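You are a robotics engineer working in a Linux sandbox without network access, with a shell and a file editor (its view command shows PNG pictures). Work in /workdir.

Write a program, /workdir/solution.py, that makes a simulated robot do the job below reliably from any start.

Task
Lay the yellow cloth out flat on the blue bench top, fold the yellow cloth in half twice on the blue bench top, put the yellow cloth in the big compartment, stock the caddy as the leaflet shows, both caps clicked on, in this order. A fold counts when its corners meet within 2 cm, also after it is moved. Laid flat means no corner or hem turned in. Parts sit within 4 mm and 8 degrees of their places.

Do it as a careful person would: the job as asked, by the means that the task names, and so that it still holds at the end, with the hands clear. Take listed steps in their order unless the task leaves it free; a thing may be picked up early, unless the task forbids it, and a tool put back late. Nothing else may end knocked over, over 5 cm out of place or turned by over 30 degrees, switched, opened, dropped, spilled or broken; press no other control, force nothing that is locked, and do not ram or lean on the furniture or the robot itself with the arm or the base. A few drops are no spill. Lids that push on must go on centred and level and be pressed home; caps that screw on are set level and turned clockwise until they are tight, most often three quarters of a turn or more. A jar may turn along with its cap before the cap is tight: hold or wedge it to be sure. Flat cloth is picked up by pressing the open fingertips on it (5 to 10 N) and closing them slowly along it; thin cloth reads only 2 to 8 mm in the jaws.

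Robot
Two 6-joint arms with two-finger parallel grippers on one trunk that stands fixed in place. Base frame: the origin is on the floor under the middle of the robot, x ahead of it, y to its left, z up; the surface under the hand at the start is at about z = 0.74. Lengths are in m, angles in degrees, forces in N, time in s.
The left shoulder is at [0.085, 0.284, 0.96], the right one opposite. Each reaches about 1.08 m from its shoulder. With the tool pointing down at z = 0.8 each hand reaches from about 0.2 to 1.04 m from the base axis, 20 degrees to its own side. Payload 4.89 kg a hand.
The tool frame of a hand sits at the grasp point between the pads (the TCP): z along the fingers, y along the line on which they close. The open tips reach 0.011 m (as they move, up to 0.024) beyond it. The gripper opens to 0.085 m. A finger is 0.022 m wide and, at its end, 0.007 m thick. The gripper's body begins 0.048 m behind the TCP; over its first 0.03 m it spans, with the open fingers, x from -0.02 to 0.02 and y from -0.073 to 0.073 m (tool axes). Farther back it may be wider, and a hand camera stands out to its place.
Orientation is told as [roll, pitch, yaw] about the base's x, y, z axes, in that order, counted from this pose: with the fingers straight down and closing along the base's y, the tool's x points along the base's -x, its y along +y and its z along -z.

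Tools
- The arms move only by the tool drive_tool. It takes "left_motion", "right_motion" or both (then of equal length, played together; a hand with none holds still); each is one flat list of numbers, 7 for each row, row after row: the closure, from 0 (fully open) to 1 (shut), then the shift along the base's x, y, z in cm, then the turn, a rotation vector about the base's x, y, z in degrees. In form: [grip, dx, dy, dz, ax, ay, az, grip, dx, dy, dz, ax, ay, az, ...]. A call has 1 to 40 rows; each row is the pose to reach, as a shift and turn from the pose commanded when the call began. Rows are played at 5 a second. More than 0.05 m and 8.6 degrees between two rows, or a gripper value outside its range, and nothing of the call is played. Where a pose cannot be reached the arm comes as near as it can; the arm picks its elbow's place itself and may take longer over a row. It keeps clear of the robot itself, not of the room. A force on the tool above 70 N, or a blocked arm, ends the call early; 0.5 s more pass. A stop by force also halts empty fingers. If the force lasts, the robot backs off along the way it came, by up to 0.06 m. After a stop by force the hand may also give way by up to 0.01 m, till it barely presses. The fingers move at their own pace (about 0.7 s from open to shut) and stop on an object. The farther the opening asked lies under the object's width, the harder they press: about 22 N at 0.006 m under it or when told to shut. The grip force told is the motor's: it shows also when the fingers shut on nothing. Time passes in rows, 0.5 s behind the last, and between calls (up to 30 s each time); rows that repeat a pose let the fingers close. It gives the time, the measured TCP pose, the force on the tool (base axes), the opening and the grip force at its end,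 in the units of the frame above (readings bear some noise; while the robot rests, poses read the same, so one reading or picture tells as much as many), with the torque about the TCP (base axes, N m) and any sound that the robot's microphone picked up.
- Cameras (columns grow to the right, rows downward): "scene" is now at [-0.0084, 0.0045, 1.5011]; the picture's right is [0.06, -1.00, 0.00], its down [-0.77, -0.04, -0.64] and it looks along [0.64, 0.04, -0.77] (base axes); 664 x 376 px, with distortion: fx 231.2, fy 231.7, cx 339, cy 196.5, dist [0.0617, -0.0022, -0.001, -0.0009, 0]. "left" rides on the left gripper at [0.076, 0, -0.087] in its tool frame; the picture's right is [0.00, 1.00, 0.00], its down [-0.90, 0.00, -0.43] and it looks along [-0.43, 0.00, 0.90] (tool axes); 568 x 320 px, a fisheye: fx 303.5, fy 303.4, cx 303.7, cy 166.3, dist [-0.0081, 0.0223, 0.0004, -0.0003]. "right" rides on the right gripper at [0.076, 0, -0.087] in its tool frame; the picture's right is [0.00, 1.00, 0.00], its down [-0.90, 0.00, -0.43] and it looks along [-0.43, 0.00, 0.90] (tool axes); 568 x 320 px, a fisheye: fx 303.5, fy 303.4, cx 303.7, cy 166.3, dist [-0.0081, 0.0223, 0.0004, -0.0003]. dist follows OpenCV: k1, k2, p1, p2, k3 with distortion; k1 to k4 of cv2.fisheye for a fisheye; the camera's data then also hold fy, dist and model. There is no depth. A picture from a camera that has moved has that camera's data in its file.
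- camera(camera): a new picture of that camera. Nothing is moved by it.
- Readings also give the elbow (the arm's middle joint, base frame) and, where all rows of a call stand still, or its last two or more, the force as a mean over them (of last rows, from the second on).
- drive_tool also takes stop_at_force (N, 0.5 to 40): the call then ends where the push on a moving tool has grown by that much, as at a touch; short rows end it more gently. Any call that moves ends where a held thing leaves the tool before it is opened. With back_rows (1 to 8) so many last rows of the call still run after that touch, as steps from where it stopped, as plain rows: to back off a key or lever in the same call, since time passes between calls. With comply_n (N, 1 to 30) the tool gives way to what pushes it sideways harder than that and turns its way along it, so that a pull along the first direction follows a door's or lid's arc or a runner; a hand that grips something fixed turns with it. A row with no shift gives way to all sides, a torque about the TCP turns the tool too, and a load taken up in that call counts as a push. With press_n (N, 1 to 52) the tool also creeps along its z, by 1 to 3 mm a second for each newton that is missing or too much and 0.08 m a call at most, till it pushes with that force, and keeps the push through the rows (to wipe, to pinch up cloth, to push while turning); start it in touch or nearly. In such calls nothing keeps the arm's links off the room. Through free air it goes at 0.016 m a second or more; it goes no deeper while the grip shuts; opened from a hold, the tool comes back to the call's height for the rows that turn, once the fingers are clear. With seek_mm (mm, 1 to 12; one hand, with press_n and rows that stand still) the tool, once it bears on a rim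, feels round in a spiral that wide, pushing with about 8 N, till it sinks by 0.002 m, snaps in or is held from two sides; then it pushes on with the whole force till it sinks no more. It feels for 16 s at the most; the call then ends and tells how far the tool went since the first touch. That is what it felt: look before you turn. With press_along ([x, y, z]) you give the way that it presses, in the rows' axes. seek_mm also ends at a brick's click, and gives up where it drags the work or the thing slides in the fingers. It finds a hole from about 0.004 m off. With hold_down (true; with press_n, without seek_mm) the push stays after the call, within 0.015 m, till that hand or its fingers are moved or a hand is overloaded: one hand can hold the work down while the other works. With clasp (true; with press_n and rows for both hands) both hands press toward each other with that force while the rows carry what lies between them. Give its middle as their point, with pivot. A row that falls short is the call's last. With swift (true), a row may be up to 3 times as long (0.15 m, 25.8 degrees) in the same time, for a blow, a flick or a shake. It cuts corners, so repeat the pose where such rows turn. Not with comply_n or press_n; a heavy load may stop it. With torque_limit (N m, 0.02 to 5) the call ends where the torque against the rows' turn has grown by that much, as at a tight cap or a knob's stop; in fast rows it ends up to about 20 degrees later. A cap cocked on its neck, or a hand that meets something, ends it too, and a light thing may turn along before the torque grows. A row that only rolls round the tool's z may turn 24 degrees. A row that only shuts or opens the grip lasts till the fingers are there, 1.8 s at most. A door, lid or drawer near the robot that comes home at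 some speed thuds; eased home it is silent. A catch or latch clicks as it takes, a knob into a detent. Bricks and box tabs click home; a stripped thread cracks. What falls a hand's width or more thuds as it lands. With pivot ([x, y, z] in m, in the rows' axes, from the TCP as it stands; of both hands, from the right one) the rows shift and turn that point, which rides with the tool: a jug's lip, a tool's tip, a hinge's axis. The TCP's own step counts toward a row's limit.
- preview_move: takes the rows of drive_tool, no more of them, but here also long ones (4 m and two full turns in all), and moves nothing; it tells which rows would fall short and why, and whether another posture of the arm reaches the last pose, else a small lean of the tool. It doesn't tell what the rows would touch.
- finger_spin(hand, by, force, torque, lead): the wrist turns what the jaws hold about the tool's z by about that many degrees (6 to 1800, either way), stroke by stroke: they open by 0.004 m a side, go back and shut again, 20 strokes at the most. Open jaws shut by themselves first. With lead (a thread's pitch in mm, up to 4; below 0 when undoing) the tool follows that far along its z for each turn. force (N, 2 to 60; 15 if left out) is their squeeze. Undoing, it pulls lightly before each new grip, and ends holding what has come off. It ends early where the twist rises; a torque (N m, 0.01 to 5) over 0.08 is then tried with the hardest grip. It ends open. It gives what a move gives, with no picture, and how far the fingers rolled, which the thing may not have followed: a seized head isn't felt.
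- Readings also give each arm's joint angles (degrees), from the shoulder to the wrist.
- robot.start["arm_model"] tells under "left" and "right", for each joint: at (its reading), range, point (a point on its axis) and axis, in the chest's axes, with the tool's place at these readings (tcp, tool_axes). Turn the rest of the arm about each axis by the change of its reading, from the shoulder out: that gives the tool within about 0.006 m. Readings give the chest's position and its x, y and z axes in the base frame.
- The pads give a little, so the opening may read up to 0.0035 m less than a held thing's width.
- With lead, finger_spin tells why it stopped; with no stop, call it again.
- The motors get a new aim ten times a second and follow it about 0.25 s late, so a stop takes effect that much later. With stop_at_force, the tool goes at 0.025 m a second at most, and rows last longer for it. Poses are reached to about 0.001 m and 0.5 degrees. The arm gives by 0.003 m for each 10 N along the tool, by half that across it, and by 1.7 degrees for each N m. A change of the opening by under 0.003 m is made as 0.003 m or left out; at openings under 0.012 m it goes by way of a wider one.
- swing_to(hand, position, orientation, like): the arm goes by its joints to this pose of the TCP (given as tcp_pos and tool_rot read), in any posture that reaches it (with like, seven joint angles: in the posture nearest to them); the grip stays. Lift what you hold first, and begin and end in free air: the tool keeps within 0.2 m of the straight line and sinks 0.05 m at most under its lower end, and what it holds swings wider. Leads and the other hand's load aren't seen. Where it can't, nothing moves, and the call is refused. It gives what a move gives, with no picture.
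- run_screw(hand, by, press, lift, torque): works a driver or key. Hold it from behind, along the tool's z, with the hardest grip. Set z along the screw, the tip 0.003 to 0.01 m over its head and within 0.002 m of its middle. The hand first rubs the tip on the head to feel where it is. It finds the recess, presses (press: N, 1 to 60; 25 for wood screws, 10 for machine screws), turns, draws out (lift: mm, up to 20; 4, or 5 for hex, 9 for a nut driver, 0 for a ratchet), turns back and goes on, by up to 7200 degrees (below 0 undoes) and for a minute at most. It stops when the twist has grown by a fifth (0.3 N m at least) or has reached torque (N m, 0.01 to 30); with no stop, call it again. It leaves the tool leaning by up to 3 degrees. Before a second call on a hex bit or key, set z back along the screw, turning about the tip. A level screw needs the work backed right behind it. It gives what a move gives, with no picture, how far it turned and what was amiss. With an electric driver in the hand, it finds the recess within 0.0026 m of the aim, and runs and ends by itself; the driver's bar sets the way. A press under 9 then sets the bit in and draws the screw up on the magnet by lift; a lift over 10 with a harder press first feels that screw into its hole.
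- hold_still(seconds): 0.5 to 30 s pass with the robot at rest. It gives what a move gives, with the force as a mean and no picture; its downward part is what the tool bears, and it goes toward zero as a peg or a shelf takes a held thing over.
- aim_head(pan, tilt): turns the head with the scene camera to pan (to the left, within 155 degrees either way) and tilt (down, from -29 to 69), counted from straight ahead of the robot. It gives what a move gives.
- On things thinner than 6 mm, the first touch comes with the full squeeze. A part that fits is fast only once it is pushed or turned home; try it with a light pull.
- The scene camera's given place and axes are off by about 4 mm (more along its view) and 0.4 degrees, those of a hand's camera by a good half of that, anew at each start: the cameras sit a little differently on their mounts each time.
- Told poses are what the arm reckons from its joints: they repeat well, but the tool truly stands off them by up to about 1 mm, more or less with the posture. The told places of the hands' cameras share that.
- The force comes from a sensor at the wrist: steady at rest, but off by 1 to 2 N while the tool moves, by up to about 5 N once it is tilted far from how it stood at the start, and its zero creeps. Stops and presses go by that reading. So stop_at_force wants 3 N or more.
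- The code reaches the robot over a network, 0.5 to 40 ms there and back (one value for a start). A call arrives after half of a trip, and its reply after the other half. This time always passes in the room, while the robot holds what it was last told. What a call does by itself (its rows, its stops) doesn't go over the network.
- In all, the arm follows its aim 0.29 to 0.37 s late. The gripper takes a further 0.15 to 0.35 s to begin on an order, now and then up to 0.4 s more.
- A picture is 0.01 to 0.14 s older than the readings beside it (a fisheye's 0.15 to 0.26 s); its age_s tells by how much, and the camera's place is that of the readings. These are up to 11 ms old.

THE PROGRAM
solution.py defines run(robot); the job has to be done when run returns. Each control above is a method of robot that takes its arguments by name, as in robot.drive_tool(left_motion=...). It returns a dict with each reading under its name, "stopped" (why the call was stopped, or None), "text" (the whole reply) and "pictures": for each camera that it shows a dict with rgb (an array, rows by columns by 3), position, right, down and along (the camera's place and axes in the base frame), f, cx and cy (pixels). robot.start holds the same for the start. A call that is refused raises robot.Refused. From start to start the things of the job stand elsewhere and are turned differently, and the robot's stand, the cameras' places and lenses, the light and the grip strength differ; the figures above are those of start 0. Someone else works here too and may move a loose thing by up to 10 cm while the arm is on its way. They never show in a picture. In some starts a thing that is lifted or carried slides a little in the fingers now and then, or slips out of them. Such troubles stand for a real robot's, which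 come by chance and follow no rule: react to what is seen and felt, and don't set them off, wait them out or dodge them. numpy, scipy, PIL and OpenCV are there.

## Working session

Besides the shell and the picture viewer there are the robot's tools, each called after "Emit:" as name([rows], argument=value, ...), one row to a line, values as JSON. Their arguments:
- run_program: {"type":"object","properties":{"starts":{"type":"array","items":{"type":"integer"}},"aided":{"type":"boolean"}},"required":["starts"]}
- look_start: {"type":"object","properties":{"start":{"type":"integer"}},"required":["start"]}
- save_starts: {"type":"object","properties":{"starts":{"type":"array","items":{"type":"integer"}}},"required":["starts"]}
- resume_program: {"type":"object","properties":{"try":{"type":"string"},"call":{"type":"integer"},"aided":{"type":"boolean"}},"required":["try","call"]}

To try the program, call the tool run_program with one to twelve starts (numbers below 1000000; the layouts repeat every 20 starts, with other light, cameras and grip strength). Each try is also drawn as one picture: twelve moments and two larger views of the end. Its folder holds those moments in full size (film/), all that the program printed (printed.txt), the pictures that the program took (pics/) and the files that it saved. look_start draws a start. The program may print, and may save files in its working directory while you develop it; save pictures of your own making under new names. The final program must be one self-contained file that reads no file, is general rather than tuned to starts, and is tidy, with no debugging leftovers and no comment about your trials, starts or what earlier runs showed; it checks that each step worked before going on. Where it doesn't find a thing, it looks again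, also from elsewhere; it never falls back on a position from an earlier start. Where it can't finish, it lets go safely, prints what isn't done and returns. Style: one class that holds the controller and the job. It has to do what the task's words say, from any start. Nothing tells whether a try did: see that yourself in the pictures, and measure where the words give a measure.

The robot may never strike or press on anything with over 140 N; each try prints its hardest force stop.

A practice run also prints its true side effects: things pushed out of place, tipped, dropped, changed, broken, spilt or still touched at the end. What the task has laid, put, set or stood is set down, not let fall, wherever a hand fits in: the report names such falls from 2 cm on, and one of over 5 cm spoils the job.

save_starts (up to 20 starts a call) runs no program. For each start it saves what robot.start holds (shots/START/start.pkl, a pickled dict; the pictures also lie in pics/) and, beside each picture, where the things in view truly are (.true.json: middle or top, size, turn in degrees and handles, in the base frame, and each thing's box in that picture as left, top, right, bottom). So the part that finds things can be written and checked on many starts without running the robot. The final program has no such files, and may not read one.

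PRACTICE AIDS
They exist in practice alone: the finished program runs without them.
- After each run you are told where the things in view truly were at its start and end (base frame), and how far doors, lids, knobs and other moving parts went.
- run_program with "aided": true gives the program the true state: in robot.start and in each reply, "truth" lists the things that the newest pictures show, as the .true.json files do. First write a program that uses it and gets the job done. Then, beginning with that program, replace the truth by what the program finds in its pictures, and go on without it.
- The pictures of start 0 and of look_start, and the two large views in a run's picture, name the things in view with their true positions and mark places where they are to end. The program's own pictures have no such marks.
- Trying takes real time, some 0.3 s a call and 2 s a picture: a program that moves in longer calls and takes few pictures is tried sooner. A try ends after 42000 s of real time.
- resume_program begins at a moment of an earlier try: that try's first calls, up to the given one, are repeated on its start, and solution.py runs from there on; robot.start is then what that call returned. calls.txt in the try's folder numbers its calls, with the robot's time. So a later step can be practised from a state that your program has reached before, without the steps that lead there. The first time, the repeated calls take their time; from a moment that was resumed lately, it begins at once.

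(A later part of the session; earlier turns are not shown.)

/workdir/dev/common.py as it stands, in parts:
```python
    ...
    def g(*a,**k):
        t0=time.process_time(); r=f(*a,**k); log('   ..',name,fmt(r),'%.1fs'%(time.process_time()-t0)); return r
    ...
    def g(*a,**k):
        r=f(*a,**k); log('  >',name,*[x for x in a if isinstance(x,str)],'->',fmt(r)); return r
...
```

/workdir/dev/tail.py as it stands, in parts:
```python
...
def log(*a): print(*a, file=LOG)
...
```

```bash
cd /workdir && cat src/60_stock.py src/80_job.py src/90_main.py dev/x28.py dev/common.py dev/tail.py dev/sm.py
```

```text
    # ------------------------------------------------------------ looking at the caddy and the parts

    def empty_holes(self):
        return [name for name in HOLES if name not in self.stocked]

    def view_from(self, hand, spot, height, yaw=0.0):
        """A picture with the hand upright, so high over the bench that a spot shows above the fingertips."""
        pos = xyz(spot + way(yaw) * (0.076 - 0.17 * (height + 0.087)), BENCH_Z + height)
        self.travel({hand: (pos, within_reach(hand, pos, yawed(yaw)), 0.0)}, 0.94)
        return self.look(hand)

    def find_caddy(self):
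        """Look for the caddy with the head, then with the left hand, and measure it from close by."""
        spots = [(x, y) for x in (0.55, 0.75) for y in (0.15, 0.4, -0.1)]
        rough = self.caddy if self.caddy is not None else spot_caddy(self.look("scene"), (0.65, 0.1), (0.35, 0.6))
        for spot in ([] if rough is None else [placed(rough, INSERT_AT)]) + spots:
            view = self.view_from("left", np.array(spot), 0.3)
            rough = spot_caddy(view, spot, 0.25)
            if rough is None:
                continue
            view = self.view_from("left", placed(rough, INSERT_AT), 0.22)
            frame, _, share = fit_caddy([view], rough, self.empty_holes(), 0.008)
            if share > 0.4:
                self.caddy = frame
                return True
        return False

    def calibrate(self, hand):
        """Learn how a hand's camera sits, from pictures of the insert's holes at several heights and yaws."""
        views = [self.view_from(hand, placed(self.caddy, INSERT_AT), *stand) for stand in CALIBRATION_STANDS[hand]]
        frame, trim, share = fit_caddy(views, self.caddy, self.empty_holes(), 0.008, calibrate=True)
        if share > 0.6:
            self.trim[hand] = self.trim[hand] + trim
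            if hand == "left":
                self.caddy = frame
                self.white = np.median([insert_colour(trimmed(view, trim), frame) for view in views], 0)
        return share > 0.6

    def far_side(self):
        """The direction across the caddy that leads away from the robot."""
        side = way(self.caddy[2] + 90)
        return side * np.sign(side @ self.caddy[:2])

    def floor_at(self, spot):
        """The height of what a part would stand on."""
        for frame, middle, half, z in ((self.caddy, INSERT_AT, INSERT_HALF, INSERT_TOP),
                                       (self.caddy, (0, 0), CADDY_HALF, CADDY_FLOOR + 0.008),
                                       (self.tray, (0, 0), TRAY_HALF, TRAY_FLOOR)):
            if frame is not None and (np.abs(seen_from(frame, spot) - middle) < half).all():
                return z
        return BENCH_Z

    def locate(self, name, views, grid):
        """The likeliest pose of a part that doesn't clash with the others, and its likeness."""
        part = PARTS[name]

        def fits(height, count, fit):
            spots = colour_peaks(views, part.colour, grid, TRAY_FLOOR + height, radius_at(part, part.mark), count)
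            found = [fit(spot, self.floor_at(spot)) for spot in spots]
            return [(pose, score) for pose, score in found if not any(
                dist(middle_of(part, pose)[:2], middle_of(PARTS[other], known)[:2]) < 0.4 * (part.width + PARTS[other].width)
                for other, known in self.parts.items())]

        found = fits(part.mark, 8, lambda spot, z: settle(views, part, (xyz(spot, z), UP), 0.004 + part.width / 3))
        best = max([score for _, score in found], default=0)
        if best < (0.65 if name in CAP_SEATS else 0.42):
            lying = fits(part.width / 2, 4, lambda spot, z: settle_lying(views, part, spot, z))
            found += [(pose, score) for pose, score in lying if score > 0.42]
        return max(found, key=lambda fit: fit[1], default=(None, 0))

    def find_parts(self, names):
        """Look along the front of the caddy for these parts, then round it; tells if all were found."""
        far, middle = self.far_side(), self.caddy[:2]
        front = middle - 0.19 * far
        rounds = [[(front + across(far) * aside - far * back, height) for aside, back, height in stands] for stands in (
            ((-0.19, 0.03, 0.24), (-0.06, 0.06, 0.24), (0.06, 0.02, 0.24), (0.19, 0.06, 0.24)),
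            ((0.3, 0.04, 0.3), (0.12, 0.09, 0.2), (0.0, -0.03, 0.2), (-0.12, 0.09, 0.2), (-0.3, 0.04, 0.3)),
            ((-0.35, -0.17, 0.3), (-0.15, -0.13, 0.3), (0.0, -0.17, 0.3), (0.15, -0.13, 0.3), (0.35, -0.17, 0.3)))]
        for name in names:
            self.parts.pop(name, None)
        views = []
        for stands in rounds:
            views += [study(self.view_from("left", *stand), self.white) for stand in stands]
            if len(views) == len(stands) or self.tray is None:
                self.tray = spot_tray(views, front)
            grid = make_grid(np.mean([spot for spot, _ in stands], 0), (0.2, 0.52), 0.003)
            for name in sorted(set(names) - set(self.parts), key=lambda name: (PARTS[name].colour == "white", name)):
                pose, score = self.locate(name, views, grid)
                if score > 0.33:
                    self.parts[name] = pose
            if set(names) <= set(self.parts):
                return True
        return False

    def measure(self, name, pose, reach, view=None, **options):
        """A part's pose in the left camera's picture, within a reach of where it should be; None if it isn't there."""
        view = view or study(self.look("left"), self.white)
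        pose, score = settle([view], PARTS[name], pose, reach, **options)
        return pose if score > 0.24 else None

    def obstacles(self, *ignored):
        """Points on the parts, the tray, the caddy and the leaflet that stands behind it."""
        points = [mantle(PARTS[name], pose, np.linspace(0, PARTS[name].height, 12), 16)[0].reshape(-1, 3)
                  for name, pose in self.parts.items() if name not in ignored]
        points += [at_height(placed(self.caddy, rectangle(CADDY_HALF)), z) for z in (CADDY_RIM, CADDY_RIM - 0.015)]
        points += [at_height(placed(self.caddy, make_grid(INSERT_AT, INSERT_HALF, 0.012).xy.reshape(-1, 2)), INSERT_TOP)]
        if self.tray is not None:
            points += [at_height(placed(self.tray, rectangle(np.subtract(TRAY_HALF, wall))), TRAY_RIM) for wall in (0, 0.003)]
        far = self.far_side()
        points += [[xyz(self.caddy[:2] + far * (0.12 + 0.37 * up) + across(far) * aside, BENCH_Z + up)
                    for up in np.arange(0.09, 0.28, 0.02) for aside in np.arange(-0.3, 0.31, 0.02)]]
        return np.vstack(points)

    # ------------------------------------------------------------ stocking the caddy

    def best_pose(self, choices, opening, floor, obstacles):
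        """Of (cost, positions, rotation) for the left hand, the one that has the most room for the least cost."""
        obstacles = obstacles[np.linalg.norm(obstacles[:, :2] - choices[0][1][0][:2], axis=1) < 0.35]
        best = (-np.inf, None, None)
        for cost, places, rot in sorted(choices, key=lambda choice: choice[0]):
            if best[0] > 0.012 - cost:
                break
            room = min(hand_clearance(obstacles, pos, rot, opening) for pos in places)
            worth = min(room, 0.004) + min(room, 0.012) / 1.5 - cost
            worth -= 10 * max(floor + 0.0015 - hand_points(places[0], rot, opening)[:, 2].min(), 0)
            worth -= max(0.02 - arm_slack("left", xyz(places[-1], 0.96), rot), 0)
            best = max(best, (worth, places, rot), key=lambda choice: choice[0])
        return best[1:]

    def choose_grasp(self, name):
        """The left hand's pose for taking a part: upright from any side, or leaning over the top of a lying one."""
        part, (foot, axis) = PARTS[name], self.parts[name]
        if axis[2] > 0.7:
            turns = [(2e-5 * abs(yaw), yawed(yaw) * pitched(part.lean)) for yaw in range(-100, 101, 10)]
        else:
            turns = [(1e-4 * (60 - lean), yawed(heading(axis)) * pitched(lean)) for lean in (60, 50, 40)]
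        grip = foot + part.grip * axis
        choices = [(cost + 0.2 * abs(aside) + 0.3 * less,
                    [grip + rot.apply([aside, 0, tip_reach(part.width) - part.depth + less])], rot)
                   for cost, rot in turns for aside in (0, -0.005, 0.005)
                   for less in np.arange(0, 0.0061 if axis[2] > 0.7 else 0.0141, 0.002)]
        return self.best_pose(choices, part.width + 0.011, self.floor_at(foot[:2]), self.obstacles(name))

    def holds(self, name):
        return abs(self.gap("left") - PARTS[name].width + PARTS[name].squeeze / 2) < PARTS[name].squeeze / 2 + 0.003 and (
            self.reading["left_grasp_force"] > 2)

    def pick_up(self, name):
        """Take a part with the left hand; gives its pose in the hand's axes, or None."""
        part, opening = PARTS[name], closure(PARTS[name].width + 0.011)
        for _ in range(3):
            planned = self.parts[name]
            (pos,), rot = self.choose_grasp(name)
            top = max(planned[0][2] + part.height * planned[1][2], planned[0][2] + part.width / 2)
            above = (top + 0.015 - hand_points(pos, rot, part.width)[:, 2].min()) * UP
            self.travel({"left": (pos + above, rot, opening)}, 0.91)
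            pose = self.measure(name, planned, 0.025)
            if pose is None:
                break
            self.parts[name] = pose
            if dist(pose[0], planned[0]) > 0.005:
                continue
            pos = pos + pose[0] - planned[0]
            down = self.follow({"left": (pos + 0.9 * above,)}, {"left": (pos,)}, step=0.005, stop_at_force=6)
            close_by = self.measure(name, pose, 0.012)
            if down and close_by and dist(close_by[0], pose[0]) < 0.003:
                self.follow(*[{"left": (None, None, closure(part.width - part.squeeze))}] * 2)
                pos, rot = self.measured("left")
                if self.holds(name) and self.move("left", pos + 0.02 * UP, step=0.007) and self.holds(name):
                    return rot.inv().apply([(pose[0] + close_by[0]) / 2 - pos, pose[1]])
                self.move("left", grip=opening)
            self.move("left", pos + above, step=0.02)
        self.parts.pop(name)
        return None

    def seat_of(self, name):
        """Where a part's foot belongs, and the height at which it meets its hole or neck."""
        if name in CAP_SEATS:
            base, seat = CAP_SEATS[name]
            return self.parts[base][0] + seat * UP, CADDY_FLOOR + PARTS[base].height
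        return xyz(placed(self.caddy, HOLES[name][:2]), CADDY_FLOOR), INSERT_TOP

    def carry_over(self, name, hold, seat, rim):
        """Take the held part, upright and from the roomiest side, to where the camera sees past it to its seat."""
        choices = []
        for yaw in range(-110, 111, 10):
            rot = yawed(yaw) * pitched(-math.degrees(math.atan2(hold[1][0], hold[1][2])))
            home, sight = seat - rot.apply(hold[0]), rot.apply([0.3, 0, -1])
            above = home + (max(rim + 0.05, 0.87) - seat[2]) * UP
            camera = above + rot.apply(CAMERA_AT)
            aside = seat - camera - sight * (rim - camera[2]) / sight[2]
            choices.append((2e-5 * abs(yaw), [home, home + 0.03 * UP, above, above + xyz(aside, 0)], rot))
        places, rot = self.best_pose(choices, PARTS[name].width + 0.011, BENCH_Z,
                                     self.obstacles(name, *CAP_SEATS.get(name, ())))
        return self.travel({"left": (places[-1], rot)}, 0.878 + places[0][2] - seat[2]) and self.holds(name)

    def take_aim(self, name, hold):
        """Measure the held part and its hole or neck in one picture; gives the hold anew, None if the seat is gone."""
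        view = study(self.look("left"), self.white)
        if name in CAP_SEATS:
            base = CAP_SEATS[name][0]
            pose = self.measure(base, self.parts[base], 0.005, view, floor=INSERT_TOP)
            if pose is None:
                return None
            self.parts[base] = pose
        else:
            frame, _, share = max((fit_caddy([view], self.caddy, self.empty_holes(), reach) for reach in (0.003, 0.009)),
                                  key=lambda fit: fit[2])
            if share < 0.3:
                return None
            self.caddy = frame
        pos, rot = self.measured("left")
        pose = self.measure(name, (pos + rot.apply(hold[0]), UP), 0.006, view, directions=(rot.apply([0, 1, 0]), UP))
        return hold if pose is None else np.array([rot.inv().apply(pose[0] - pos), hold[1]])

    def lower_in(self, name, hold):
        """Lower the held part into its hole or onto its neck, feeling round if it bears on the rim."""
        seat, rim = self.seat_of(name)
        home = seat - self.rot["left"].apply(hold[0])
        ring = [0.0013 * way(angle) for angle in range(0, 360, 60)] + [0.0026 * way(angle) for angle in range(15, 360, 30)]

        def height():
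            return self.measured("left")[0][2] - home[2]

        for aside in [np.zeros(2)] + (ring if name in CAP_SEATS else []):
            goal = home + xyz(aside, 0)
            self.follow({"left": (xyz(goal, self.pos["left"][2] + 0.003),)},
                        {"left": (goal + (rim - seat[2] + 0.005) * UP,)}, step=0.015)
            self.move("left", goal - 0.004 * UP, step=0.003, stop_at_force=5)
            if name not in CAP_SEATS and height() > 0.008 and self.holds(name):
                self.move("left", xyz(self.pos["left"], goal[2] - 0.004), step=0.003, stop_at_force=11)
            if name not in CAP_SEATS and height() > 0.008 and self.holds(name):
                self.press(["left"], 10, 5, seek_mm=5)
            if not self.holds(name) or height() < (0.0045 if name in CAP_SEATS else 0.008):
                return self.holds(name)
        return False

    def release(self, name):
        part = PARTS[name]
        self.move("left", grip=closure(part.width + 0.011))
        self.move("left", self.pos["left"] + (part.height - part.grip + part.depth + 0.022) * UP, step=0.015)

    def put_back(self, name, hold):
        """Stand the held part where it was taken from."""
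        spot = middle_of(PARTS[name], self.parts[name])[:2]
        foot = xyz(spot, self.floor_at(spot))
        if self.carry_over(name, hold, foot, foot[2]):
            home = foot - self.rot["left"].apply(hold[0])
            self.follow({"left": (xyz(home, self.pos["left"][2]),)}, {"left": (home + 0.03 * UP,)}, step=0.02)
            self.move("left", home - 0.006 * UP, step=0.003, stop_at_force=4)
        self.release(name)
        self.parts[name] = foot, UP

    def in_place(self, name, view=None):
        """Tells if the left camera sees a part standing where it belongs."""
        seat = self.seat_of(name)[0]
        pose = self.measure(name, (seat, UP), 0.008, view, floor=INSERT_TOP)
        if pose is None or dist(pose[0], seat) > (0.0035 if name in CAP_SEATS else 0.007):
            return False
        self.parts[name] = pose
        return True

    def click_on(self, name):
        """Press on a seated cap with the shut fingertips, harder and harder, till it clicks."""
        clicks = self.clicks
        top = self.parts[name][0] + (PARTS[name].height + TIP) * UP
        self.follow({"left": (top + 0.015 * UP, yawed(yaw_of(self.rot["left"])), 1.0)}, {"left": (None, None, 1.0)})
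        self.move("left", top + 0.003 * UP, step=0.004)
        for force in (10, 22, 36, 52, 52):
            if self.clicks == clicks:
                self.press(["left"], force, 6)
        self.move("left", self.pos["left"] + 0.035 * UP, step=0.012)
        return self.clicks > clicks

    def stock(self, name):
        """Bring one part to its place in the caddy; tells if it is there, and clicked on if it is a cap."""
        if name in CAP_SEATS and CAP_SEATS[name][0] not in self.stocked:
            return False
        for _ in range(5):
            if name not in self.parts and not self.find_parts([name]):
                return False
            hold = self.pick_up(name)
            if hold is None:
                continue
            clicks, aimed = self.clicks, None
            if self.carry_over(name, hold, *self.seat_of(name)):
                aimed = self.take_aim(name, hold)
            if aimed is not None and self.lower_in(name, aimed):
                self.release(name)
                if self.in_place(name):
                    self.stocked.add(name)
                    return name not in CAP_SEATS or self.clicks > clicks or self.click_on(name)
                self.parts.pop(name)
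            elif self.holds(name):
                self.put_back(name, hold)
                self.find_caddy()
            else:
                self.release(name)
                self.parts.pop(name)
        return False

    # ------------------------------------------------------------ the job

    def park(self, *hands):
        self.travel({hand: (xyz((0.42, 0.6 * SIDE[hand]), 1.05), yawed(0), 0.0) for hand in hands}, 0.95)

    def get_ready(self):
        """Find the things of the job and calibrate the hands' cameras; tells if the caddy was measured."""
        self.cloth_at = self.search_cloth()
        if not any(self.find_caddy() and self.calibrate("left") for _ in range(3)):
            return False
        self.find_parts(list(PARTS))
        self.park("left")
        self.calibrate("right")
        return True

    def stock_caddy(self):
        """Stock the caddy in the leaflet's order; gives the names of the parts that didn't get to their places."""
        self.park("right")
        self.find_caddy()
        self.find_parts(list(PARTS))
        missing = [name for name in PARTS if not self.stock(name)]
        return missing

    def run(self):
        undone = ["finding the caddy, and all that follows"]
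        try:
            if self.get_ready():
                undone = ["folding and stowing the cloth", "stocking the caddy"]
                if self.put_cloth_away():
                    undone.pop(0)
                undone[-1:] = ["stocking the " + name for name in self.stock_caddy()]
            self.park(*HANDS)
        except self.robot.Refused as refusal:
            print("A call was refused:", refusal)
        print("Not done: " + "; ".join(undone) if undone else "The job is done.")


def run(robot):
    CaddyJob(robot).run()
def exp(j, p):
    global LAYS; LAYS=13; p.show=False; watch(j,p); watch2(j,p)
    wo=j.work_on; first=[1]
    def work(c,step,*a):
        if first: log('RES flat',spread(p)); first.clear()
        r=wo(c,step,*a); log('RES',r is not None,cs(p),mx(p))
        if r is None: raise SystemError('fold bad')
        return r
    j.work_on=work; sk=j.stock
    def stock(n):
        r=sk(n); log('RES',r,st(p,n)); return r
    j.stock=stock; lf=j.lay_flat
    def lay():
        r=lf()
        if r is None: raise SystemError('not flat')
        return r
    j.lay_flat=lay
    j.run()
TN={'tube cap':'swab tube cap'}
def st(p,n):
    t=p.truth.get(TN.get(n,n))
    return f"{n}: {f3(np.array(t['centre'])*1000,0)} z{t['foot_top_z']} tilt {t['tilt']}" if t else n+' ?'
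def spy(name, fmt=lambda r: ''):
    f=globals()[name]
    def g(*a,**k):
        t0=time.process_time(); r=f(*a,**k); log('   ..',name,fmt(r),'%.1fs'%(time.process_time()-t0)); return r
    globals()[name]=g
def spym(j,name,fmt=str):
    f=getattr(j,name)
    def g(*a,**k):
        r=f(*a,**k); log('  >',name,*[x for x in a if isinstance(x,str)],'->',fmt(r)); return r
    setattr(j,name,g)
def spread(p):
    if 'yellow cloth' not in p.truth: return ''
    C=corners(p); D=np.linalg.norm(C[:,None]-C[None],axis=-1); return f3(D[np.triu_indices(4,1)]*1000,0)+' z'+f3((C[:,2]-.74)*1000,0)+' open %.2f'%p.truth['yellow cloth']['lies_open']
def near(p,q):
    if 'yellow cloth' not in p.truth: return f3(q*1000,0)
    d=np.linalg.norm(corners(p)[:,:2]-q,axis=1); return 'c%d+%.0f'%(d.argmin(),d.min()*1000)
def watch(j,p):
    def sv(c):
        if c is None: return None
        q=c.quad
        return '%.2f '%c.spread+('' if q is None else f3(q.sides*1000,0)+' wavy %.1f blunt %.1f '%(q.wavy*1000,q.blunt.max()*1000))+'| '+spread(p)
    spym(j,'survey_cloth',sv)
    spym(j,'choose_hold',lambda r:r and ' '.join(near(p,g[0])+'(%.0f)'%yaw_of(r[1][h]) for h,g in r[0].items())+(' whole' if r[3] else '')+(' far' if r[2][0]>0 else ' near'))
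    spym(j,'pinch',lambda r:f'{r} {j.gap("left")*1000:.1f} {j.gap("right")*1000:.1f}')
    spym(j,'pull_taut',lambda r:'%.3f'%dist(j.tip_of('left'),j.tip_of('right')))
    spym(j,'lay_down',lambda r:f'{r} {j.gap("left")*1000:.1f} {j.gap("right")*1000:.1f}')
    spym(j,'choose_zone',lambda r:f3(j.zone)+' edge %.3f'%j.bench_edge)
    for n in ('shake_out','fold_once','fold_again','stow','lower_in','in_place','click_on','put_back','find_parts','carry_over','calibrate','find_caddy'): spym(j,n)
    for n in ('pick_up','take_aim'): spym(j,n,lambda r:None if r is None else f3(r*1000,1))
    spy('fit_caddy',lambda r:f3(r[0],4)+f3(r[1]*1000,1)+'%.2f'%r[2]); spy('has_moved',str)
    spym(j,'iron_corner',lambda r:'')
def restore(j,run):
    L=open(f'/workdir/runs/{run}/log.txt').read().split('\n'); import re
    fits=[[np.array(x.split(),float) for x in re.findall(r'\[([^\]]*)\]',l)] for l in L if '.. fit_caddy' in l]
    j.caddy=fits[1][0]; j.trim={'left':fits[1][1]/1000,'right':fits[2][1]/1000}
    j.zone=np.array([l for l in L if 'choose_zone' in l][0].split('[')[1].split(']')[0].split(),float); j.free[:]=True; j.bench_edge=float([l for l in L if 'choose_zone ->' in l][0].split()[-1])
def cs(p): return ''.join(f3((c-[0,0,.74])*1000,0) for c in corners(p))
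def p_edge(run): return pickle.load(open(f'/workdir/runs/{run}/p034.pkl','rb'))['truth']['blue bench top']['top'][0]-0.392
def tips(j): return ' tips '+''.join(f3(j.tip_of(h)*1000-[0,0,740],0) for h in HANDS)
def mx(p): return ' max %.0f'%(1000*np.linalg.norm(corners(p)[:,None]-corners(p),axis=-1).max())
def watch2(j,p,pics=True):
    G=lambda:f'{j.gap("left")*1e3:.1f} {j.gap("right")*1e3:.1f} '
    spym(j,'feel_edge',lambda r:'RES edge %.1f'%(1000*(j.bench_edge-p.truth['blue bench top']['top'][0]+.39)) if 'blue bench top' in p.truth else j.bench_edge)
    spym(j,'can_travel'); sc=j.scoop; ol=j.open_and_leave; ca=j.carry
    def scoop(hem):
        log('RES hem',f3(hem*1000,0),'over',f3(np.sort(j.bench_edge-corners(p)[:,0])[2:]*1000,0)); r=sc(hem); log('RES scoop',r,G(),cs(p),tips(j))
        if pics: j.look('right')
        return r
    def leave(hands,o,on=(0,0)):
        if np.any(on) or j.tip_of('left')[1]>j.zone[1]+.3: log('RES held',G(),cs(p),mx(p),tips(j))
        if pics and np.any(on) and on[1]<-.01: j.look('left'); j.look('right')
        return ol(hands,o,on)
    def carry(*a,**k):
        if sys._getframe(1).f_code.co_name in('fold_again','stow'):
            log('RES lift',G(),cs(p),tips(j))
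            if pics: j.look('left')
        return ca(*a,**k)
    j.scoop=scoop; j.open_and_leave=leave; j.carry=carry


# ================= DEV ONLY =================
import os, time, sys, pickle, traceback
START = int(os.getcwd().split('start')[-1]) if 'start' in os.getcwd() else 0
LOG = open('log.txt', 'w', buffering=1) if 'runs' in os.getcwd() else sys.stdout
def log(*a): print(*a, file=LOG)
def f3(v, n=3): return '[' + ' '.join(f'{x:.{n}f}' for x in np.ravel(v)) + ']'
class Proxy:
    def __init__(s, r):
        s.r = r; s.start = r.start; s.Refused = r.Refused; s.n = 0; s.truth = {}; s.keep(r.start); s.t0 = time.time(); s.npic = 0; s.last = None; s.lc = ''; s.show = True
    def keep(s, rep):
        for t in rep.get('truth', []) or []: s.truth[t['name']] = t
    def cloth(s):
        t = s.truth.get('yellow cloth')
        if not t: return ''
        c = np.array(t['own_corners']); c[:, 2] -= 0.74
        return 'cloth ' + ''.join(f3(x * 1000, 0) for x in c) + f" open {t['lies_open']} top {1000*(t['top_z']-.74):.0f}"
    def __getattr__(s, name):
        def call(**kw):
            rep = getattr(s.r, name)(**kw); s.n += 1; s.keep(rep)
            who = sys._getframe(1); names = []
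            while who:
                if who.f_code.co_name not in ('drive', 'follow', 'move', 'run', '<module>', 'look', '<listcomp>', '<genexpr>', 'exp', 'g', 'travel', 'carry') and 'solution' in who.f_code.co_filename: names.append(who.f_code.co_name)
                who = who.f_back
            tag = '<'.join(names[:2])
            if name == 'camera':
                s.npic += 1
                pickle.dump(dict(pic=rep['pictures'][kw['camera']], cam=kw['camera'], truth=dict(s.truth), tag=tag, reading=getattr(s,'last',None)), open(f'p{s.n:03d}.pkl', 'wb'))
                log(f'#{s.n} camera {kw["camera"]} {tag}')
            elif 't' in rep:
                s.last = {k: v for k, v in rep.items() if k not in ('pictures', 'truth', 'text')}
                hs = [h for h in HANDS if h + '_motion' in kw or kw.get('hand') == h] or list(HANDS)
                extra = [f'{k}: {str(v)[:110]}' for k, v in rep.items() if k not in s.start and k not in ('truth', 'pictures') and 'joints allow' not in k and 'mean force' not in k]
                log(f'#{s.n} t{rep["t"]} {tag}', *[f'{h[0].upper()}{f3(rep[h+"_tcp_pos"],4)}{f3(rep[h+"_tool_rot"],0)} F{f3(rep[h+"_wrist_force"],1)} T{f3(rep[h+"_ft_torque"],2)} g{1000*rep[h+"_finger_gap"]:.1f}/{rep[h+"_grasp_force"]:.0f}' for h in hs],
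                    ('STOP ' + rep['stopped'][:90]) if rep['stopped'] else '', *extra)
                c = s.cloth()
                if c != getattr(s, 'lc', '') and getattr(s,'show',True): log('      ', c)
                s.lc = c
            return rep
        return call
def run(robot):
    p = Proxy(robot); job = CaddyJob(p)
    try: exp(job, p)
    except Exception: log(traceback.format_exc()); print(traceback.format_exc()[-90:])
    log('wall', round(time.time() - p.t0))
RUN = int(os.path.basename(os.getcwd())[:3]) if 'runs' in os.getcwd() else 0
def corners(p): return np.array(p.truth['yellow cloth']['own_corners'])
def pinch2(j, G, opening, press=7, slow=0, h=0.83):
    j.travel({k:(xyz(at,BENCH_Z+TIP+0.015),yawed(y),closure(opening)) for k,(at,y) in G.items()},h)
    j.follow({k:(xyz(at,BENCH_Z+TIP+0.003-0.011*(opening/0.085)**2.5),) for k,(at,y) in G.items()},step=0.005)
    seq=[opening,opening]+(list(np.arange(opening-slow,0.0135,-slow)) if slow else [])+[0,0]
    j.drive({k:[(closure(o),j.pos[k],j.rot[k]) for o in seq] for k in G},press_n=press)
# sm.py RUN [flat|fold|stock|warn] [starts] : compact summaries
import sys,glob,re
run,what=sys.argv[1:3]
for d in sorted(glob.glob(f'/workdir/runs/{run}_*'),key=lambda d:int(d.split('start')[1])):
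    s=d.split('start')[1]
    if len(sys.argv)>3 and s not in sys.argv[3:]: continue
    L=open(d+'/log.txt').read().split('\n'); o=[]
    k=next((i for i,l in enumerate(L) if l.startswith('RES flat')),len(L))
    if what=='flat':
        for l in L[:k+1]:
            if m:=re.match(r'  > survey_cloth -> ([\d.]+) (?:(\[.*?\]) wavy ([\d.]+) blunt ([\d.]+))?',l): o.append(m[1]+(f'{m[2]}w{m[3]}b{m[4]}' if m[2] and float(m[1])>.93 else ''))
            elif m:=re.match(r'  > choose_hold -> (.*)',l): o.append(re.sub(r'\(-?\d+\)','',m[1]).replace('whole','H'))
            elif l.startswith('  > shake'): o.append('SHAKE')
            elif l.startswith('  > iron_c'): o.append('IRON')
            elif l.startswith('  > pinch -> False'): o.append('NOPINCH')
            elif l.startswith('RES flat'): o.append(l[4:])
        print(s,'; '.join(o))
    if what=='fold':
        for l in L[k+1:]:
            if m:=re.match(r'  > survey_cloth -> (.*)\| (.*) open',l): o.append('S '+m[1].replace('wavy ','w').replace('blunt ','b')+'| '+m[2])
            elif l.startswith('  > pinch'): o.append(l[4:].replace(' ->',''))
            elif l.startswith('RES hem'): o.append(l[4:])
            elif l.startswith('RES scoop'): o.append(' '.join(l.split()[1:5]))
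            elif l.startswith('RES held'): o.append(' '.join(l.split()[1:4])+re.search(r' max \d+',l)[0])
            elif re.match(r'RES (True|False) \[',l): o.append(l.split()[1])
        print('==',s); print('  '+'; '.join(o).replace('; S ','\n  S '))
    if what=='stock':
        for l in L[k+1:]:
            if re.match(r'  > (pick_up|take_aim|lower_in|in_place|click_on|put_back|carry_over|find_parts|find_caddy).*(False|None)',l) or re.match(r'RES False [a-z]',l): o.append(l[4:70].replace(' ->',''))
        print(s,'; '.join(o))
    if what=='warn':
        seen=False
        for l in L:
            m=re.match(r'(#\d+) t[\d.]+ (\S+)',l)
            if not m: continue
            if 'hardest press' in l and not seen: o.append(m[1]+' '+m[2]+' ARM '+l.split('so far: ')[1][:5]); seen=True
            if 'STOP' in l and not any(t in m[2] for t in ('feel_edge','pull_taut','lower_in')): o.append(m[1]+' '+m[2]+' '+l.split('STOP')[1][:60])
            if 'out of reach' in l: o.append(m[1]+' '+m[2]+' '+re.sub(r'.*?(\w+) hand out of reach',r'\1 OUT',l)[:70])
        print(s,'; '.join(o))
```

```bash
cd /workdir && cat dev/jaw2.py && python3 dev/sm.py 048 fold 93 95 97 98 99 100 102 103 && python3 dev/jaw2.py 048 stow
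```

```text
# jaw2.py RUN tag1 tag2 : hand pictures whose tag holds these words, one row a start
exec(open('/workdir/dev/off.py').read())
rows=[]; Z=float(os.environ.get('Z',1.3)); W,H=int(os.environ.get('W',230)),int(os.environ.get('H',150))
for d in sorted(glob.glob(f'/workdir/runs/{sys.argv[1]}_*')):
    run=os.path.basename(d); row=[]
    if os.environ.get('ONLY') and run.split('start')[1] not in os.environ['ONLY'].split(): continue
    ns=[int(l.split()[0][1:]) for l in open(d+'/log.txt') if ' camera ' in l and any(t in l for t in sys.argv[2:])]
    for n in ns:
        v=load(run,n); r=v.reading; h=v.cam
        pos=np.array(r[h+'_tcp_pos']); rot=Rotation.from_euler('xyz',r[h+'_tool_rot'],degrees=True)
        c=project(v,(pos+rot.apply([-0.011,0,-.012]))[None])[0]
        im=cv2.getRectSubPix(bgr(v.rgb),(W,H),(float(c[0]),float(c[1])-15)); im=cv2.resize(im,None,fx=Z,fy=Z,interpolation=cv2.INTER_CUBIC)
        cv2.putText(im,f'{run[9:]} {h[0]}{n} g{1000*r[h+"_finger_gap"]:.1f}',(2,12),0,.45,(255,255,255),1); row.append(im)
    if row: rows.append(row)
M=max(map(len,rows)); cv2.imwrite('/workdir/tmp/a.png',np.vstack([np.hstack(r+[r[0]*0]*(M-len(r))) for r in rows]))
== 93
  pinch True 2.9 2.3; held 2.9 2.3 max 300
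  S 0.52 [302 149 298 150] w2.1 b8.1 | [295 300 7 7 289 294] z[-6 1 6 -4]; True; hem [363 -94] over [26 29]; scoop True 84.7 2.9; pinch True 2.3 2.9; held 2.3 2.9 max 39
  S 0.27 [152 147 154 152] w1.3 b5.8 | [15 9 4 7 11 5] z[8 1 6 8]; True; pinch True 4.3 85.3; held 4.1 85.3 max 11
  S 0.28 [153 161 153 160] w1.4 b5.0 | [11 4 3 7 8 2] z[18 9 15 16]; True
== 95
  pinch True 2.3 2.9; held 2.3 2.9 max 300
  S 0.50 [301 149 297 142] w5.6 b9.0 | [4 300 297 298 294 4] z[-6 -8 1 3]; True; hem [412 -146] over [24 25]; scoop True 84.8 2.9; pinch True 2.3 2.3; held 2.3 2.3 max 40
  S 0.26 [150 146 147 150] w1.3 b3.4 | [6 4 7 6 5 4] z[4 6 1 2]; True; pinch True 1.6 85.3; held 0.0 85.3 max 29
  S 0.27 [152 146 148 164] w3.4 b5.2 | [29 7 9 28 24 4] z[8 10 1 2]; False
== 97
  pinch True 2.3 2.3; held 2.3 2.3 max 299
  S 0.51 [302 152 294 143] w5.9 b14.7 | [290 297 5 10 288 294] z[5 -12 -20 1]; True; hem [263 -98] over [21 22]; scoop True 85.1 3.3; pinch True 2.3 3.3; held 2.3 3.3 max 35
  S 0.27 [152 150 154 152] w3.1 b7.6 | [17 18 2 6 17 19] z[2 16 20 1]; True; pinch True 4.3 85.1; held 4.3 85.1 max 19
  S 0.29 [155 162 153 159] w2.0 b7.2 | [15 16 2 6 16 18] z[11 24 27 9]; True
== 98
  pinch True 2.7 2.3; held 2.7 2.3 max 301
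  S 0.51 [302 149 295 145] w6.2 b8.3 | [294 300 12 15 288 294] z[16 -5 -15 5]; True; hem [363 -92] over [17 26]; scoop True 85.3 2.7; pinch True 2.1 2.7; held 2.1 2.7 max 35
  S 0.26 [152 148 149 153] w1.8 b4.6 | [4 6 11 8 9 15] z[11 11 16 4]; True; pinch False 39.9 85.3
  S 0.26 [153 149 148 153] w2.4 b4.4 | [4 7 10 5 8 8] z[10 10 12 4]; pinch True 2.1 85.3; held 2.1 85.3 max 33
  S 0.30 [167 158 155 173] w8.9 b11.2 | [3 33 7 30 8 32] z[19 20 22 12]; True
== 99
  pinch True 2.9 2.9; held 2.9 2.4 max 304
  S 0.51 [301 151 296 144] w4.4 b5.7 | [298 303 9 5 289 294] z[5 -7 -7 1]; True; hem [313 -47] over [26 27]; scoop True 85.2 2.9; pinch True 10.3 2.4; held 10.3 2.4 max 40
  S 0.26 [149 151 151 152] w2.0 b6.5 | [7 4 8 7 10 12] z[3 7 7 1]; True; pinch True 4.1 84.7; held 4.1 84.7 max 10
  S 0.29 [158 161 152 159] w1.3 b6.7 | [8 6 5 4 11 10] z[11 16 16 9]; True
== 100
  pinch True 2.4 2.4; held 2.4 2.4 max 308
  S 0.52 [310 152 295 144] w6.7 b12.3 | [296 307 13 14 283 294] z[4 -11 -7 1]; True; hem [363 -41] over [17 23]; scoop True 85.2 2.4; pinch True 10.4 2.4; held 10.4 2.4 max 42
  S 0.26 [150 148 151 153] w2.2 b4.2 | [2 7 13 7 12 17] z[4 5 7 1]; True; pinch True 4.0 85.2; held 4.0 85.2 max 10
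  S 0.28 [160 154 160 153] w1.3 b5.4 | [2 4 8 3 9 10] z[11 13 15 9]; True
== 102
  pinch True 2.5 2.5; held 2.5 2.5 max 296
  S 0.51 [298 147 297 148] w2.8 b5.0 | [6 295 294 292 291 2] z[2 7 1 -1]; True; hem [413 -96] over [27 27]; scoop True 85.1 2.5; pinch True 2.5 2.5; held 2.5 2.5 max 37
  S 0.26 [151 149 147 151] w0.9 b3.5 | [4 6 12 4 8 7] z[1 4 6 9]; True; pinch False 40.5 84.7
  S 0.26 [150 151 146 150] w1.4 b3.3 | [4 7 12 4 8 6] z[1 4 6 8]; pinch True 2.1 84.7; held 2.1 84.7 max 26
  S 0.28 [166 152 164 147] w6.4 b10.1 | [2 6 24 4 24 25] z[19 20 23 17]; True
== 103
  pinch True 2.4 2.4; held 2.4 2.4 max 298
  S 0.50 [300 149 297 141] w5.7 b5.3 | [3 298 295 296 293 4] z[-5 -7 5 5]; True; hem [263 -117] over [25 25]; scoop True 85.2 3.1; pinch True 2.4 2.4; held 2.4 2.4 max 33
  S 0.26 [150 154 147 151] w1.1 b4.7 | [7 12 11 14 12 1] z[12 12 5 5]; True; pinch True 1.9 85.2; held 1.9 85.2 max 31
  S 0.29 [170 155 159 147] w3.0 b5.0 | [25 11 9 29 29 2] z[23 18 13 15]; True
```

View /workdir/tmp/a.png

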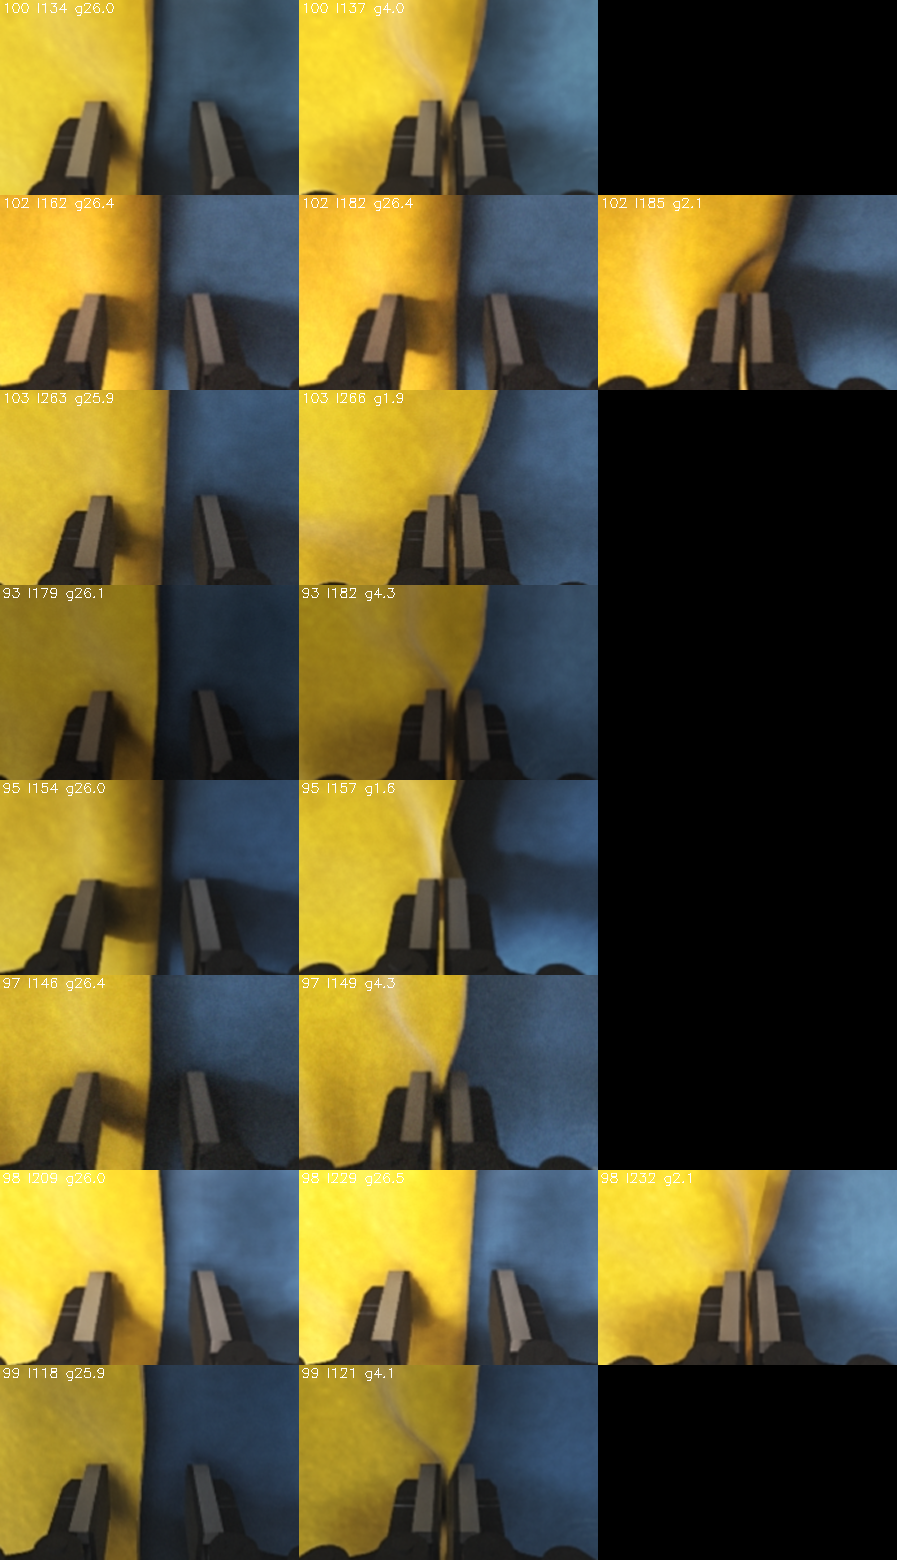

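```bash
cd /workdir && for s in 95 98 102 103 93 99; do echo "== $s"; awk '/RES flat/{f=1} f' runs/048_start$s/log.txt | grep -E "pinch<stow|RES lift|RES True \[|follow<pinch" | tail -n 16 | grep -E "pinch<stow|RES" | cut -c1-170 | tail -n 11; done
```

```text
== 95
RES True [405 -148 -6][404 -151 -8][455 -444 1][454 -441 3]  max 300
RES lift 2.3 2.3  [414 -185 40][414 -184 36][454 -442 1][453 -439 4]  tips [532 -153 24][419 -184 12]
RES True [455 -448 4][454 -442 6][454 -446 1][451 -443 2]  max 7
#151 t345.4 pinch<stow L[0.5040 -0.2904 0.8153][-12 0 8] F[0.7 0.4 0.4] T[-0.04 0.11 0.00] g26.0/0 
#152 t346.5 pinch<stow L[0.5041 -0.2901 0.7806][-12 0 8] F[0.2 0.3 0.3] T[-0.05 0.05 0.01] g26.0/0 
#153 t347.7 pinch<stow L[0.5038 -0.2898 0.7680][-12 0 8] F[0.8 0.3 0.3] T[-0.06 0.12 -0.01] g26.0/0 
#154 camera left pinch<stow
#155 t356.2 pinch<stow L[0.5056 -0.2993 0.7668][-12 -0 8] F[0.5 2.7 6.8] T[-0.07 0.07 -0.03] g4.4/5 
#156 t358.0 pinch<stow L[0.5060 -0.3040 0.7883][-0 0 8] F[0.3 0.3 -0.8] T[-0.06 0.04 0.02] g1.6/27 
RES lift 1.6 85.3  [454 -450 6][449 -434 8][453 -448 1][450 -445 2]  tips [506 -304 24][420 -600 286]
== 98
#216 t517.5 pinch<stow L[0.4444 -0.2409 0.7883][-0 0 11] F[-0.1 -0.1 0.3] T[0.01 -0.03 -0.01] g0.0/2 STOP stopped in row 3 (left hand): the held thing left the tool; the 
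#217 t519.2 pinch<stow L[0.4411 -0.2271 0.7904][-12 -0 11] F[-0.2 -0.6 0.4] T[0.10 -0.03 0.02] g26.0/0 
#218 t520.2 pinch<stow L[0.4411 -0.2270 0.7752][-12 -0 11] F[-0.3 -0.8 -0.1] T[0.10 -0.05 0.04] g26.0/0 
#226 t536.7 pinch<stow L[0.4425 -0.2301 0.8155][-12 -0 11] F[-0.4 -0.1 0.4] T[0.02 -0.05 0.03] g26.5/0 
#227 t537.8 pinch<stow L[0.4423 -0.2300 0.7803][-12 -0 11] F[0.1 -0.5 0.9] T[0.08 0.02 0.01] g26.5/0 
#228 t539.0 pinch<stow L[0.4426 -0.2301 0.7683][-12 -0 11] F[-0.4 -0.3 0.7] T[0.05 -0.05 0.04] g26.5/0 
#229 camera left pinch<stow
#230 t547.1 pinch<stow L[0.4453 -0.2391 0.7660][-12 -0 11] F[-0.4 1.6 6.8] T[0.09 -0.05 0.02] g6.3/3 
#231 t549.0 pinch<stow L[0.4454 -0.2443 0.7886][-0 0 11] F[-0.7 -0.2 0.2] T[0.00 -0.12 0.00] g2.1/22 
RES lift 2.1 85.3  [399 -385 12][396 -383 11][388 -367 14][396 -378 4]  tips [446 -244 25][420 -600 286]
RES True [581 195 19][579 197 20][568 225 22][581 197 12]  max 33
== 102
#169 t395.3 pinch<stow L[0.5037 -0.2471 0.7886][-0 0 8] F[-0.2 0.7 -0.6] T[-0.06 -0.04 0.00] g0.4/0 STOP stopped in row 3 (left hand): the held thing left the tool; the c
#170 t397.0 pinch<stow L[0.5017 -0.2326 0.7897][-12 -0 9] F[-0.4 0.3 -0.1] T[-0.01 -0.06 0.01] g26.4/0 
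#171 t398.0 pinch<stow L[0.5016 -0.2327 0.7753][-12 -0 9] F[-0.9 0.9 0.3] T[-0.09 -0.13 0.03] g26.4/0 
#179 t414.6 pinch<stow L[0.5031 -0.2326 0.8150][-12 -0 8] F[-0.6 1.5 -0.4] T[-0.19 -0.10 0.02] g26.4/0 
#180 t415.6 pinch<stow L[0.5034 -0.2329 0.7802][-12 -0 8] F[-0.5 1.3 0.3] T[-0.15 -0.07 0.00] g26.4/0 
#181 t416.8 pinch<stow L[0.5035 -0.2328 0.7676][-12 -0 8] F[-0.7 1.4 -0.6] T[-0.20 -0.12 0.02] g26.4/0 
#182 camera left pinch<stow
#183 t425.3 pinch<stow L[0.5055 -0.2422 0.7658][-12 -0 8] F[-0.1 3.1 5.9] T[-0.14 -0.05 -0.01] g2.1/16 
#184 t426.5 pinch<stow L[0.5056 -0.2474 0.7882][-0 0 8] F[-0.6 0.7 -0.1] T[-0.08 -0.08 0.00] g2.1/15 
RES lift 2.1 84.7  [451 -386 1][452 -384 3][452 -385 6][456 -368 8]  tips [506 -248 25][420 -600 286]
RES True [660 163 19][662 163 20][665 163 23][659 187 17]  max 25
== 103
RES True [255 -123 -5][255 -125 -7][305 -417 5][303 -414 5]  max 298
RES lift 2.4 2.4  [259 -157 32][263 -155 31][307 -413 6][305 -410 5]  tips [381 -124 25][269 -154 12]
RES True [301 -412 12][304 -406 12][310 -416 5][309 -415 5]  max 14
#260 t594.8 pinch<stow L[0.3444 -0.2548 0.8152][-11 0 13] F[0.5 -0.2 0.0] T[0.02 0.06 0.00] g25.9/0 
#261 t595.8 pinch<stow L[0.3447 -0.2549 0.7803][-11 0 13] F[0.1 0.1 0.1] T[-0.01 0.03 0.00] g25.9/0 
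#262 t597.1 pinch<stow L[0.3447 -0.2550 0.7683][-11 0 13] F[0.1 -0.4 -0.1] T[0.03 0.00 0.01] g25.9/0 
#263 camera left pinch<stow
#264 t605.6 pinch<stow L[0.3465 -0.2635 0.7659][-12 -0 13] F[-1.9 1.8 6.7] T[-0.04 -0.08 0.01] g2.4/8 
#265 t606.8 pinch<stow L[0.3480 -0.2690 0.7891][0 0 13] F[-0.2 0.3 -1.4] T[-0.03 -0.05 -0.01] g1.9/9 
RES lift 1.9 85.2  [308 -408 14][310 -394 12][317 -413 5][315 -411 5]  tips [348 -269 25][420 -600 286]
RES True [489 192 23][490 216 18][490 187 13][489 187 15]  max 29
== 93
RES True [354 -95 -6][400 -386 1][401 -391 6][351 -101 -4]  max 300
RES lift 2.3 2.9  [364 -132 39][397 -380 1][397 -385 6][359 -134 34]  tips [483 -97 24][369 -131 12]
RES True [403 -390 8][395 -380 1][396 -385 6][399 -388 8]  max 15
#176 t404.6 pinch<stow L[0.4494 -0.2314 0.8155][-12 0 8] F[-0.1 -1.2 -0.7] T[0.10 -0.03 0.00] g26.1/0  hardest press of base, trunk or arm so far: 39 N stops so far: 1
#177 t405.8 pinch<stow L[0.4495 -0.2317 0.7804][-12 0 8] F[-0.3 -0.5 0.7] T[0.04 -0.05 0.01] g26.1/0  hardest press of base, trunk or arm so far: 39 N stops so far: 1
#178 t407.1 pinch<stow L[0.4495 -0.2317 0.7675][-12 0 8] F[-0.5 -0.1 0.1] T[-0.02 -0.08 0.02] g26.1/0  hardest press of base, trunk or arm so far: 39 N stops so far: 1
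#179 camera left pinch<stow
#180 t410.9 pinch<stow L[0.4510 -0.2408 0.7662][-12 -0 8] F[-0.7 0.7 5.8] T[0.08 -0.08 0.01] g4.3/21  hardest press of base, trunk or arm so far: 39 N stops so far: 1
#181 t412.2 pinch<stow L[0.4517 -0.2458 0.7882][-0 -0 8] F[0.1 -0.2 -0.7] T[-0.05 0.00 -0.02] g4.3/21  hardest press of base, trunk or arm so far: 39 N stops so far: 1
RES lift 4.3 85.3  [401 -381 8][395 -374 1][396 -379 6][398 -381 7]  tips [452 -246 24][420 -600 286]
RES True [576 248 18][575 254 9][575 251 15][576 250 16]  max 11
== 99
RES True [355 -347 5][303 -54 -7][304 -49 -7][352 -339 1]  max 303
RES lift 10.3 2.4  [352 -341 5][308 -87 34][314 -85 40][349 -333 1]  tips [432 -51 24][319 -84 12]
RES True [351 -341 3][345 -340 7][351 -343 7][349 -333 1]  max 12
#115 t271.6 pinch<stow L[0.3930 -0.1815 0.8145][-12 -0 9] F[0.3 -1.0 -0.5] T[0.12 0.06 0.00] g25.9/0 
#116 t272.8 pinch<stow L[0.3933 -0.1817 0.7798][-12 -0 9] F[-0.5 -1.1 0.0] T[0.15 -0.07 0.02] g25.9/0 
#117 t274.1 pinch<stow L[0.3934 -0.1816 0.7672][-12 -0 9] F[-0.2 -1.1 0.9] T[0.16 -0.01 0.01] g25.9/0 
#118 camera left pinch<stow
#119 t278.0 pinch<stow L[0.3959 -0.1902 0.7667][-12 -0 9] F[0.1 1.3 7.5] T[0.12 0.10 -0.04] g4.3/28 
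#120 t279.4 pinch<stow L[0.3956 -0.1961 0.7901][-0 0 9] F[0.2 0.3 -0.8] T[-0.09 0.03 -0.02] g4.1/28 
RES lift 4.1 84.7  [350 -333 2][344 -332 6][350 -334 6][348 -325 1]  tips [397 -196 26][420 -600 286]
RES True [542 235 11][536 235 16][540 233 16][543 239 9]  max 11
```

```bash
cd /workdir && ls runs/048_start95 | grep -v "^p[0-9]" ; sed -n '150,160p' runs/048_start95/calls.txt | cut -c1-260; for s in 93 95 97 98 99 100 102 103; do echo "== $s"; python3 - <<EOF
import re
L=open('runs/048_start$s/log.txt').read().split('\n')
prev=None;o=[]
for l in L:
    m=re.match(r'#(\d+) t([\d.]+) (\S+)',l)
    if not m: continue
    t=float(m[2])
    F=re.findall(r'F\[\S+ \S+ (\S+)\]',l); g=re.findall(r' g([\d.]+/\d+)',l)
    if m[3] in('pinch<stow','pinch<fold_again') and F and float(F[0])>4: o.append(f'#{m[1]} {m[3][6:]} dt{t-prev:.1f} g{g}')
    prev=t
print('; '.join(o))
EOF
done
```

```text
calls.txt
film
film.png
log.txt
pics
printed.txt
solution.py
150 341.4 s drive_tool
151 345.4 s drive_tool
152 346.5 s drive_tool
153 347.7 s drive_tool
154 347.7 s camera
155 356.2 s drive_tool
156 358.0 s drive_tool
157 358.1 s camera
158 366.7 s drive_tool
159 369.5 s drive_tool
160 376.2 s drive_tool
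== 93
#163 fold_again dt6.5 g['4.9/14']; #180 stow dt3.8 g['4.3/21']
== 95
#138 fold_again dt9.3 g['6.5/11']; #155 stow dt8.5 g['4.4/5']
== 97
#130 fold_again dt9.8 g['7.3/9']; #147 stow dt3.9 g['4.3/14']
== 98
#193 fold_again dt6.5 g['2.1/22']; #210 stow dt8.1 g['0.8/3']; #215 stow dt8.2 g['3.6/6']; #230 stow dt8.1 g['6.3/3']
== 99
#102 fold_again dt4.5 g['10.8/25']; #119 stow dt3.9 g['4.3/28']
== 100
#118 fold_again dt5.5 g['10.4/33']; #135 stow dt3.6 g['4.0/39']
== 102
#146 fold_again dt14.7 g['2.5/40']; #163 stow dt8.8 g['3.2/4']; #168 stow dt8.0 g['1.1/3']; #183 stow dt8.5 g['2.1/16']
== 103
#247 fold_again dt6.1 g['2.9/27']; #264 stow dt8.5 g['2.4/8']
```

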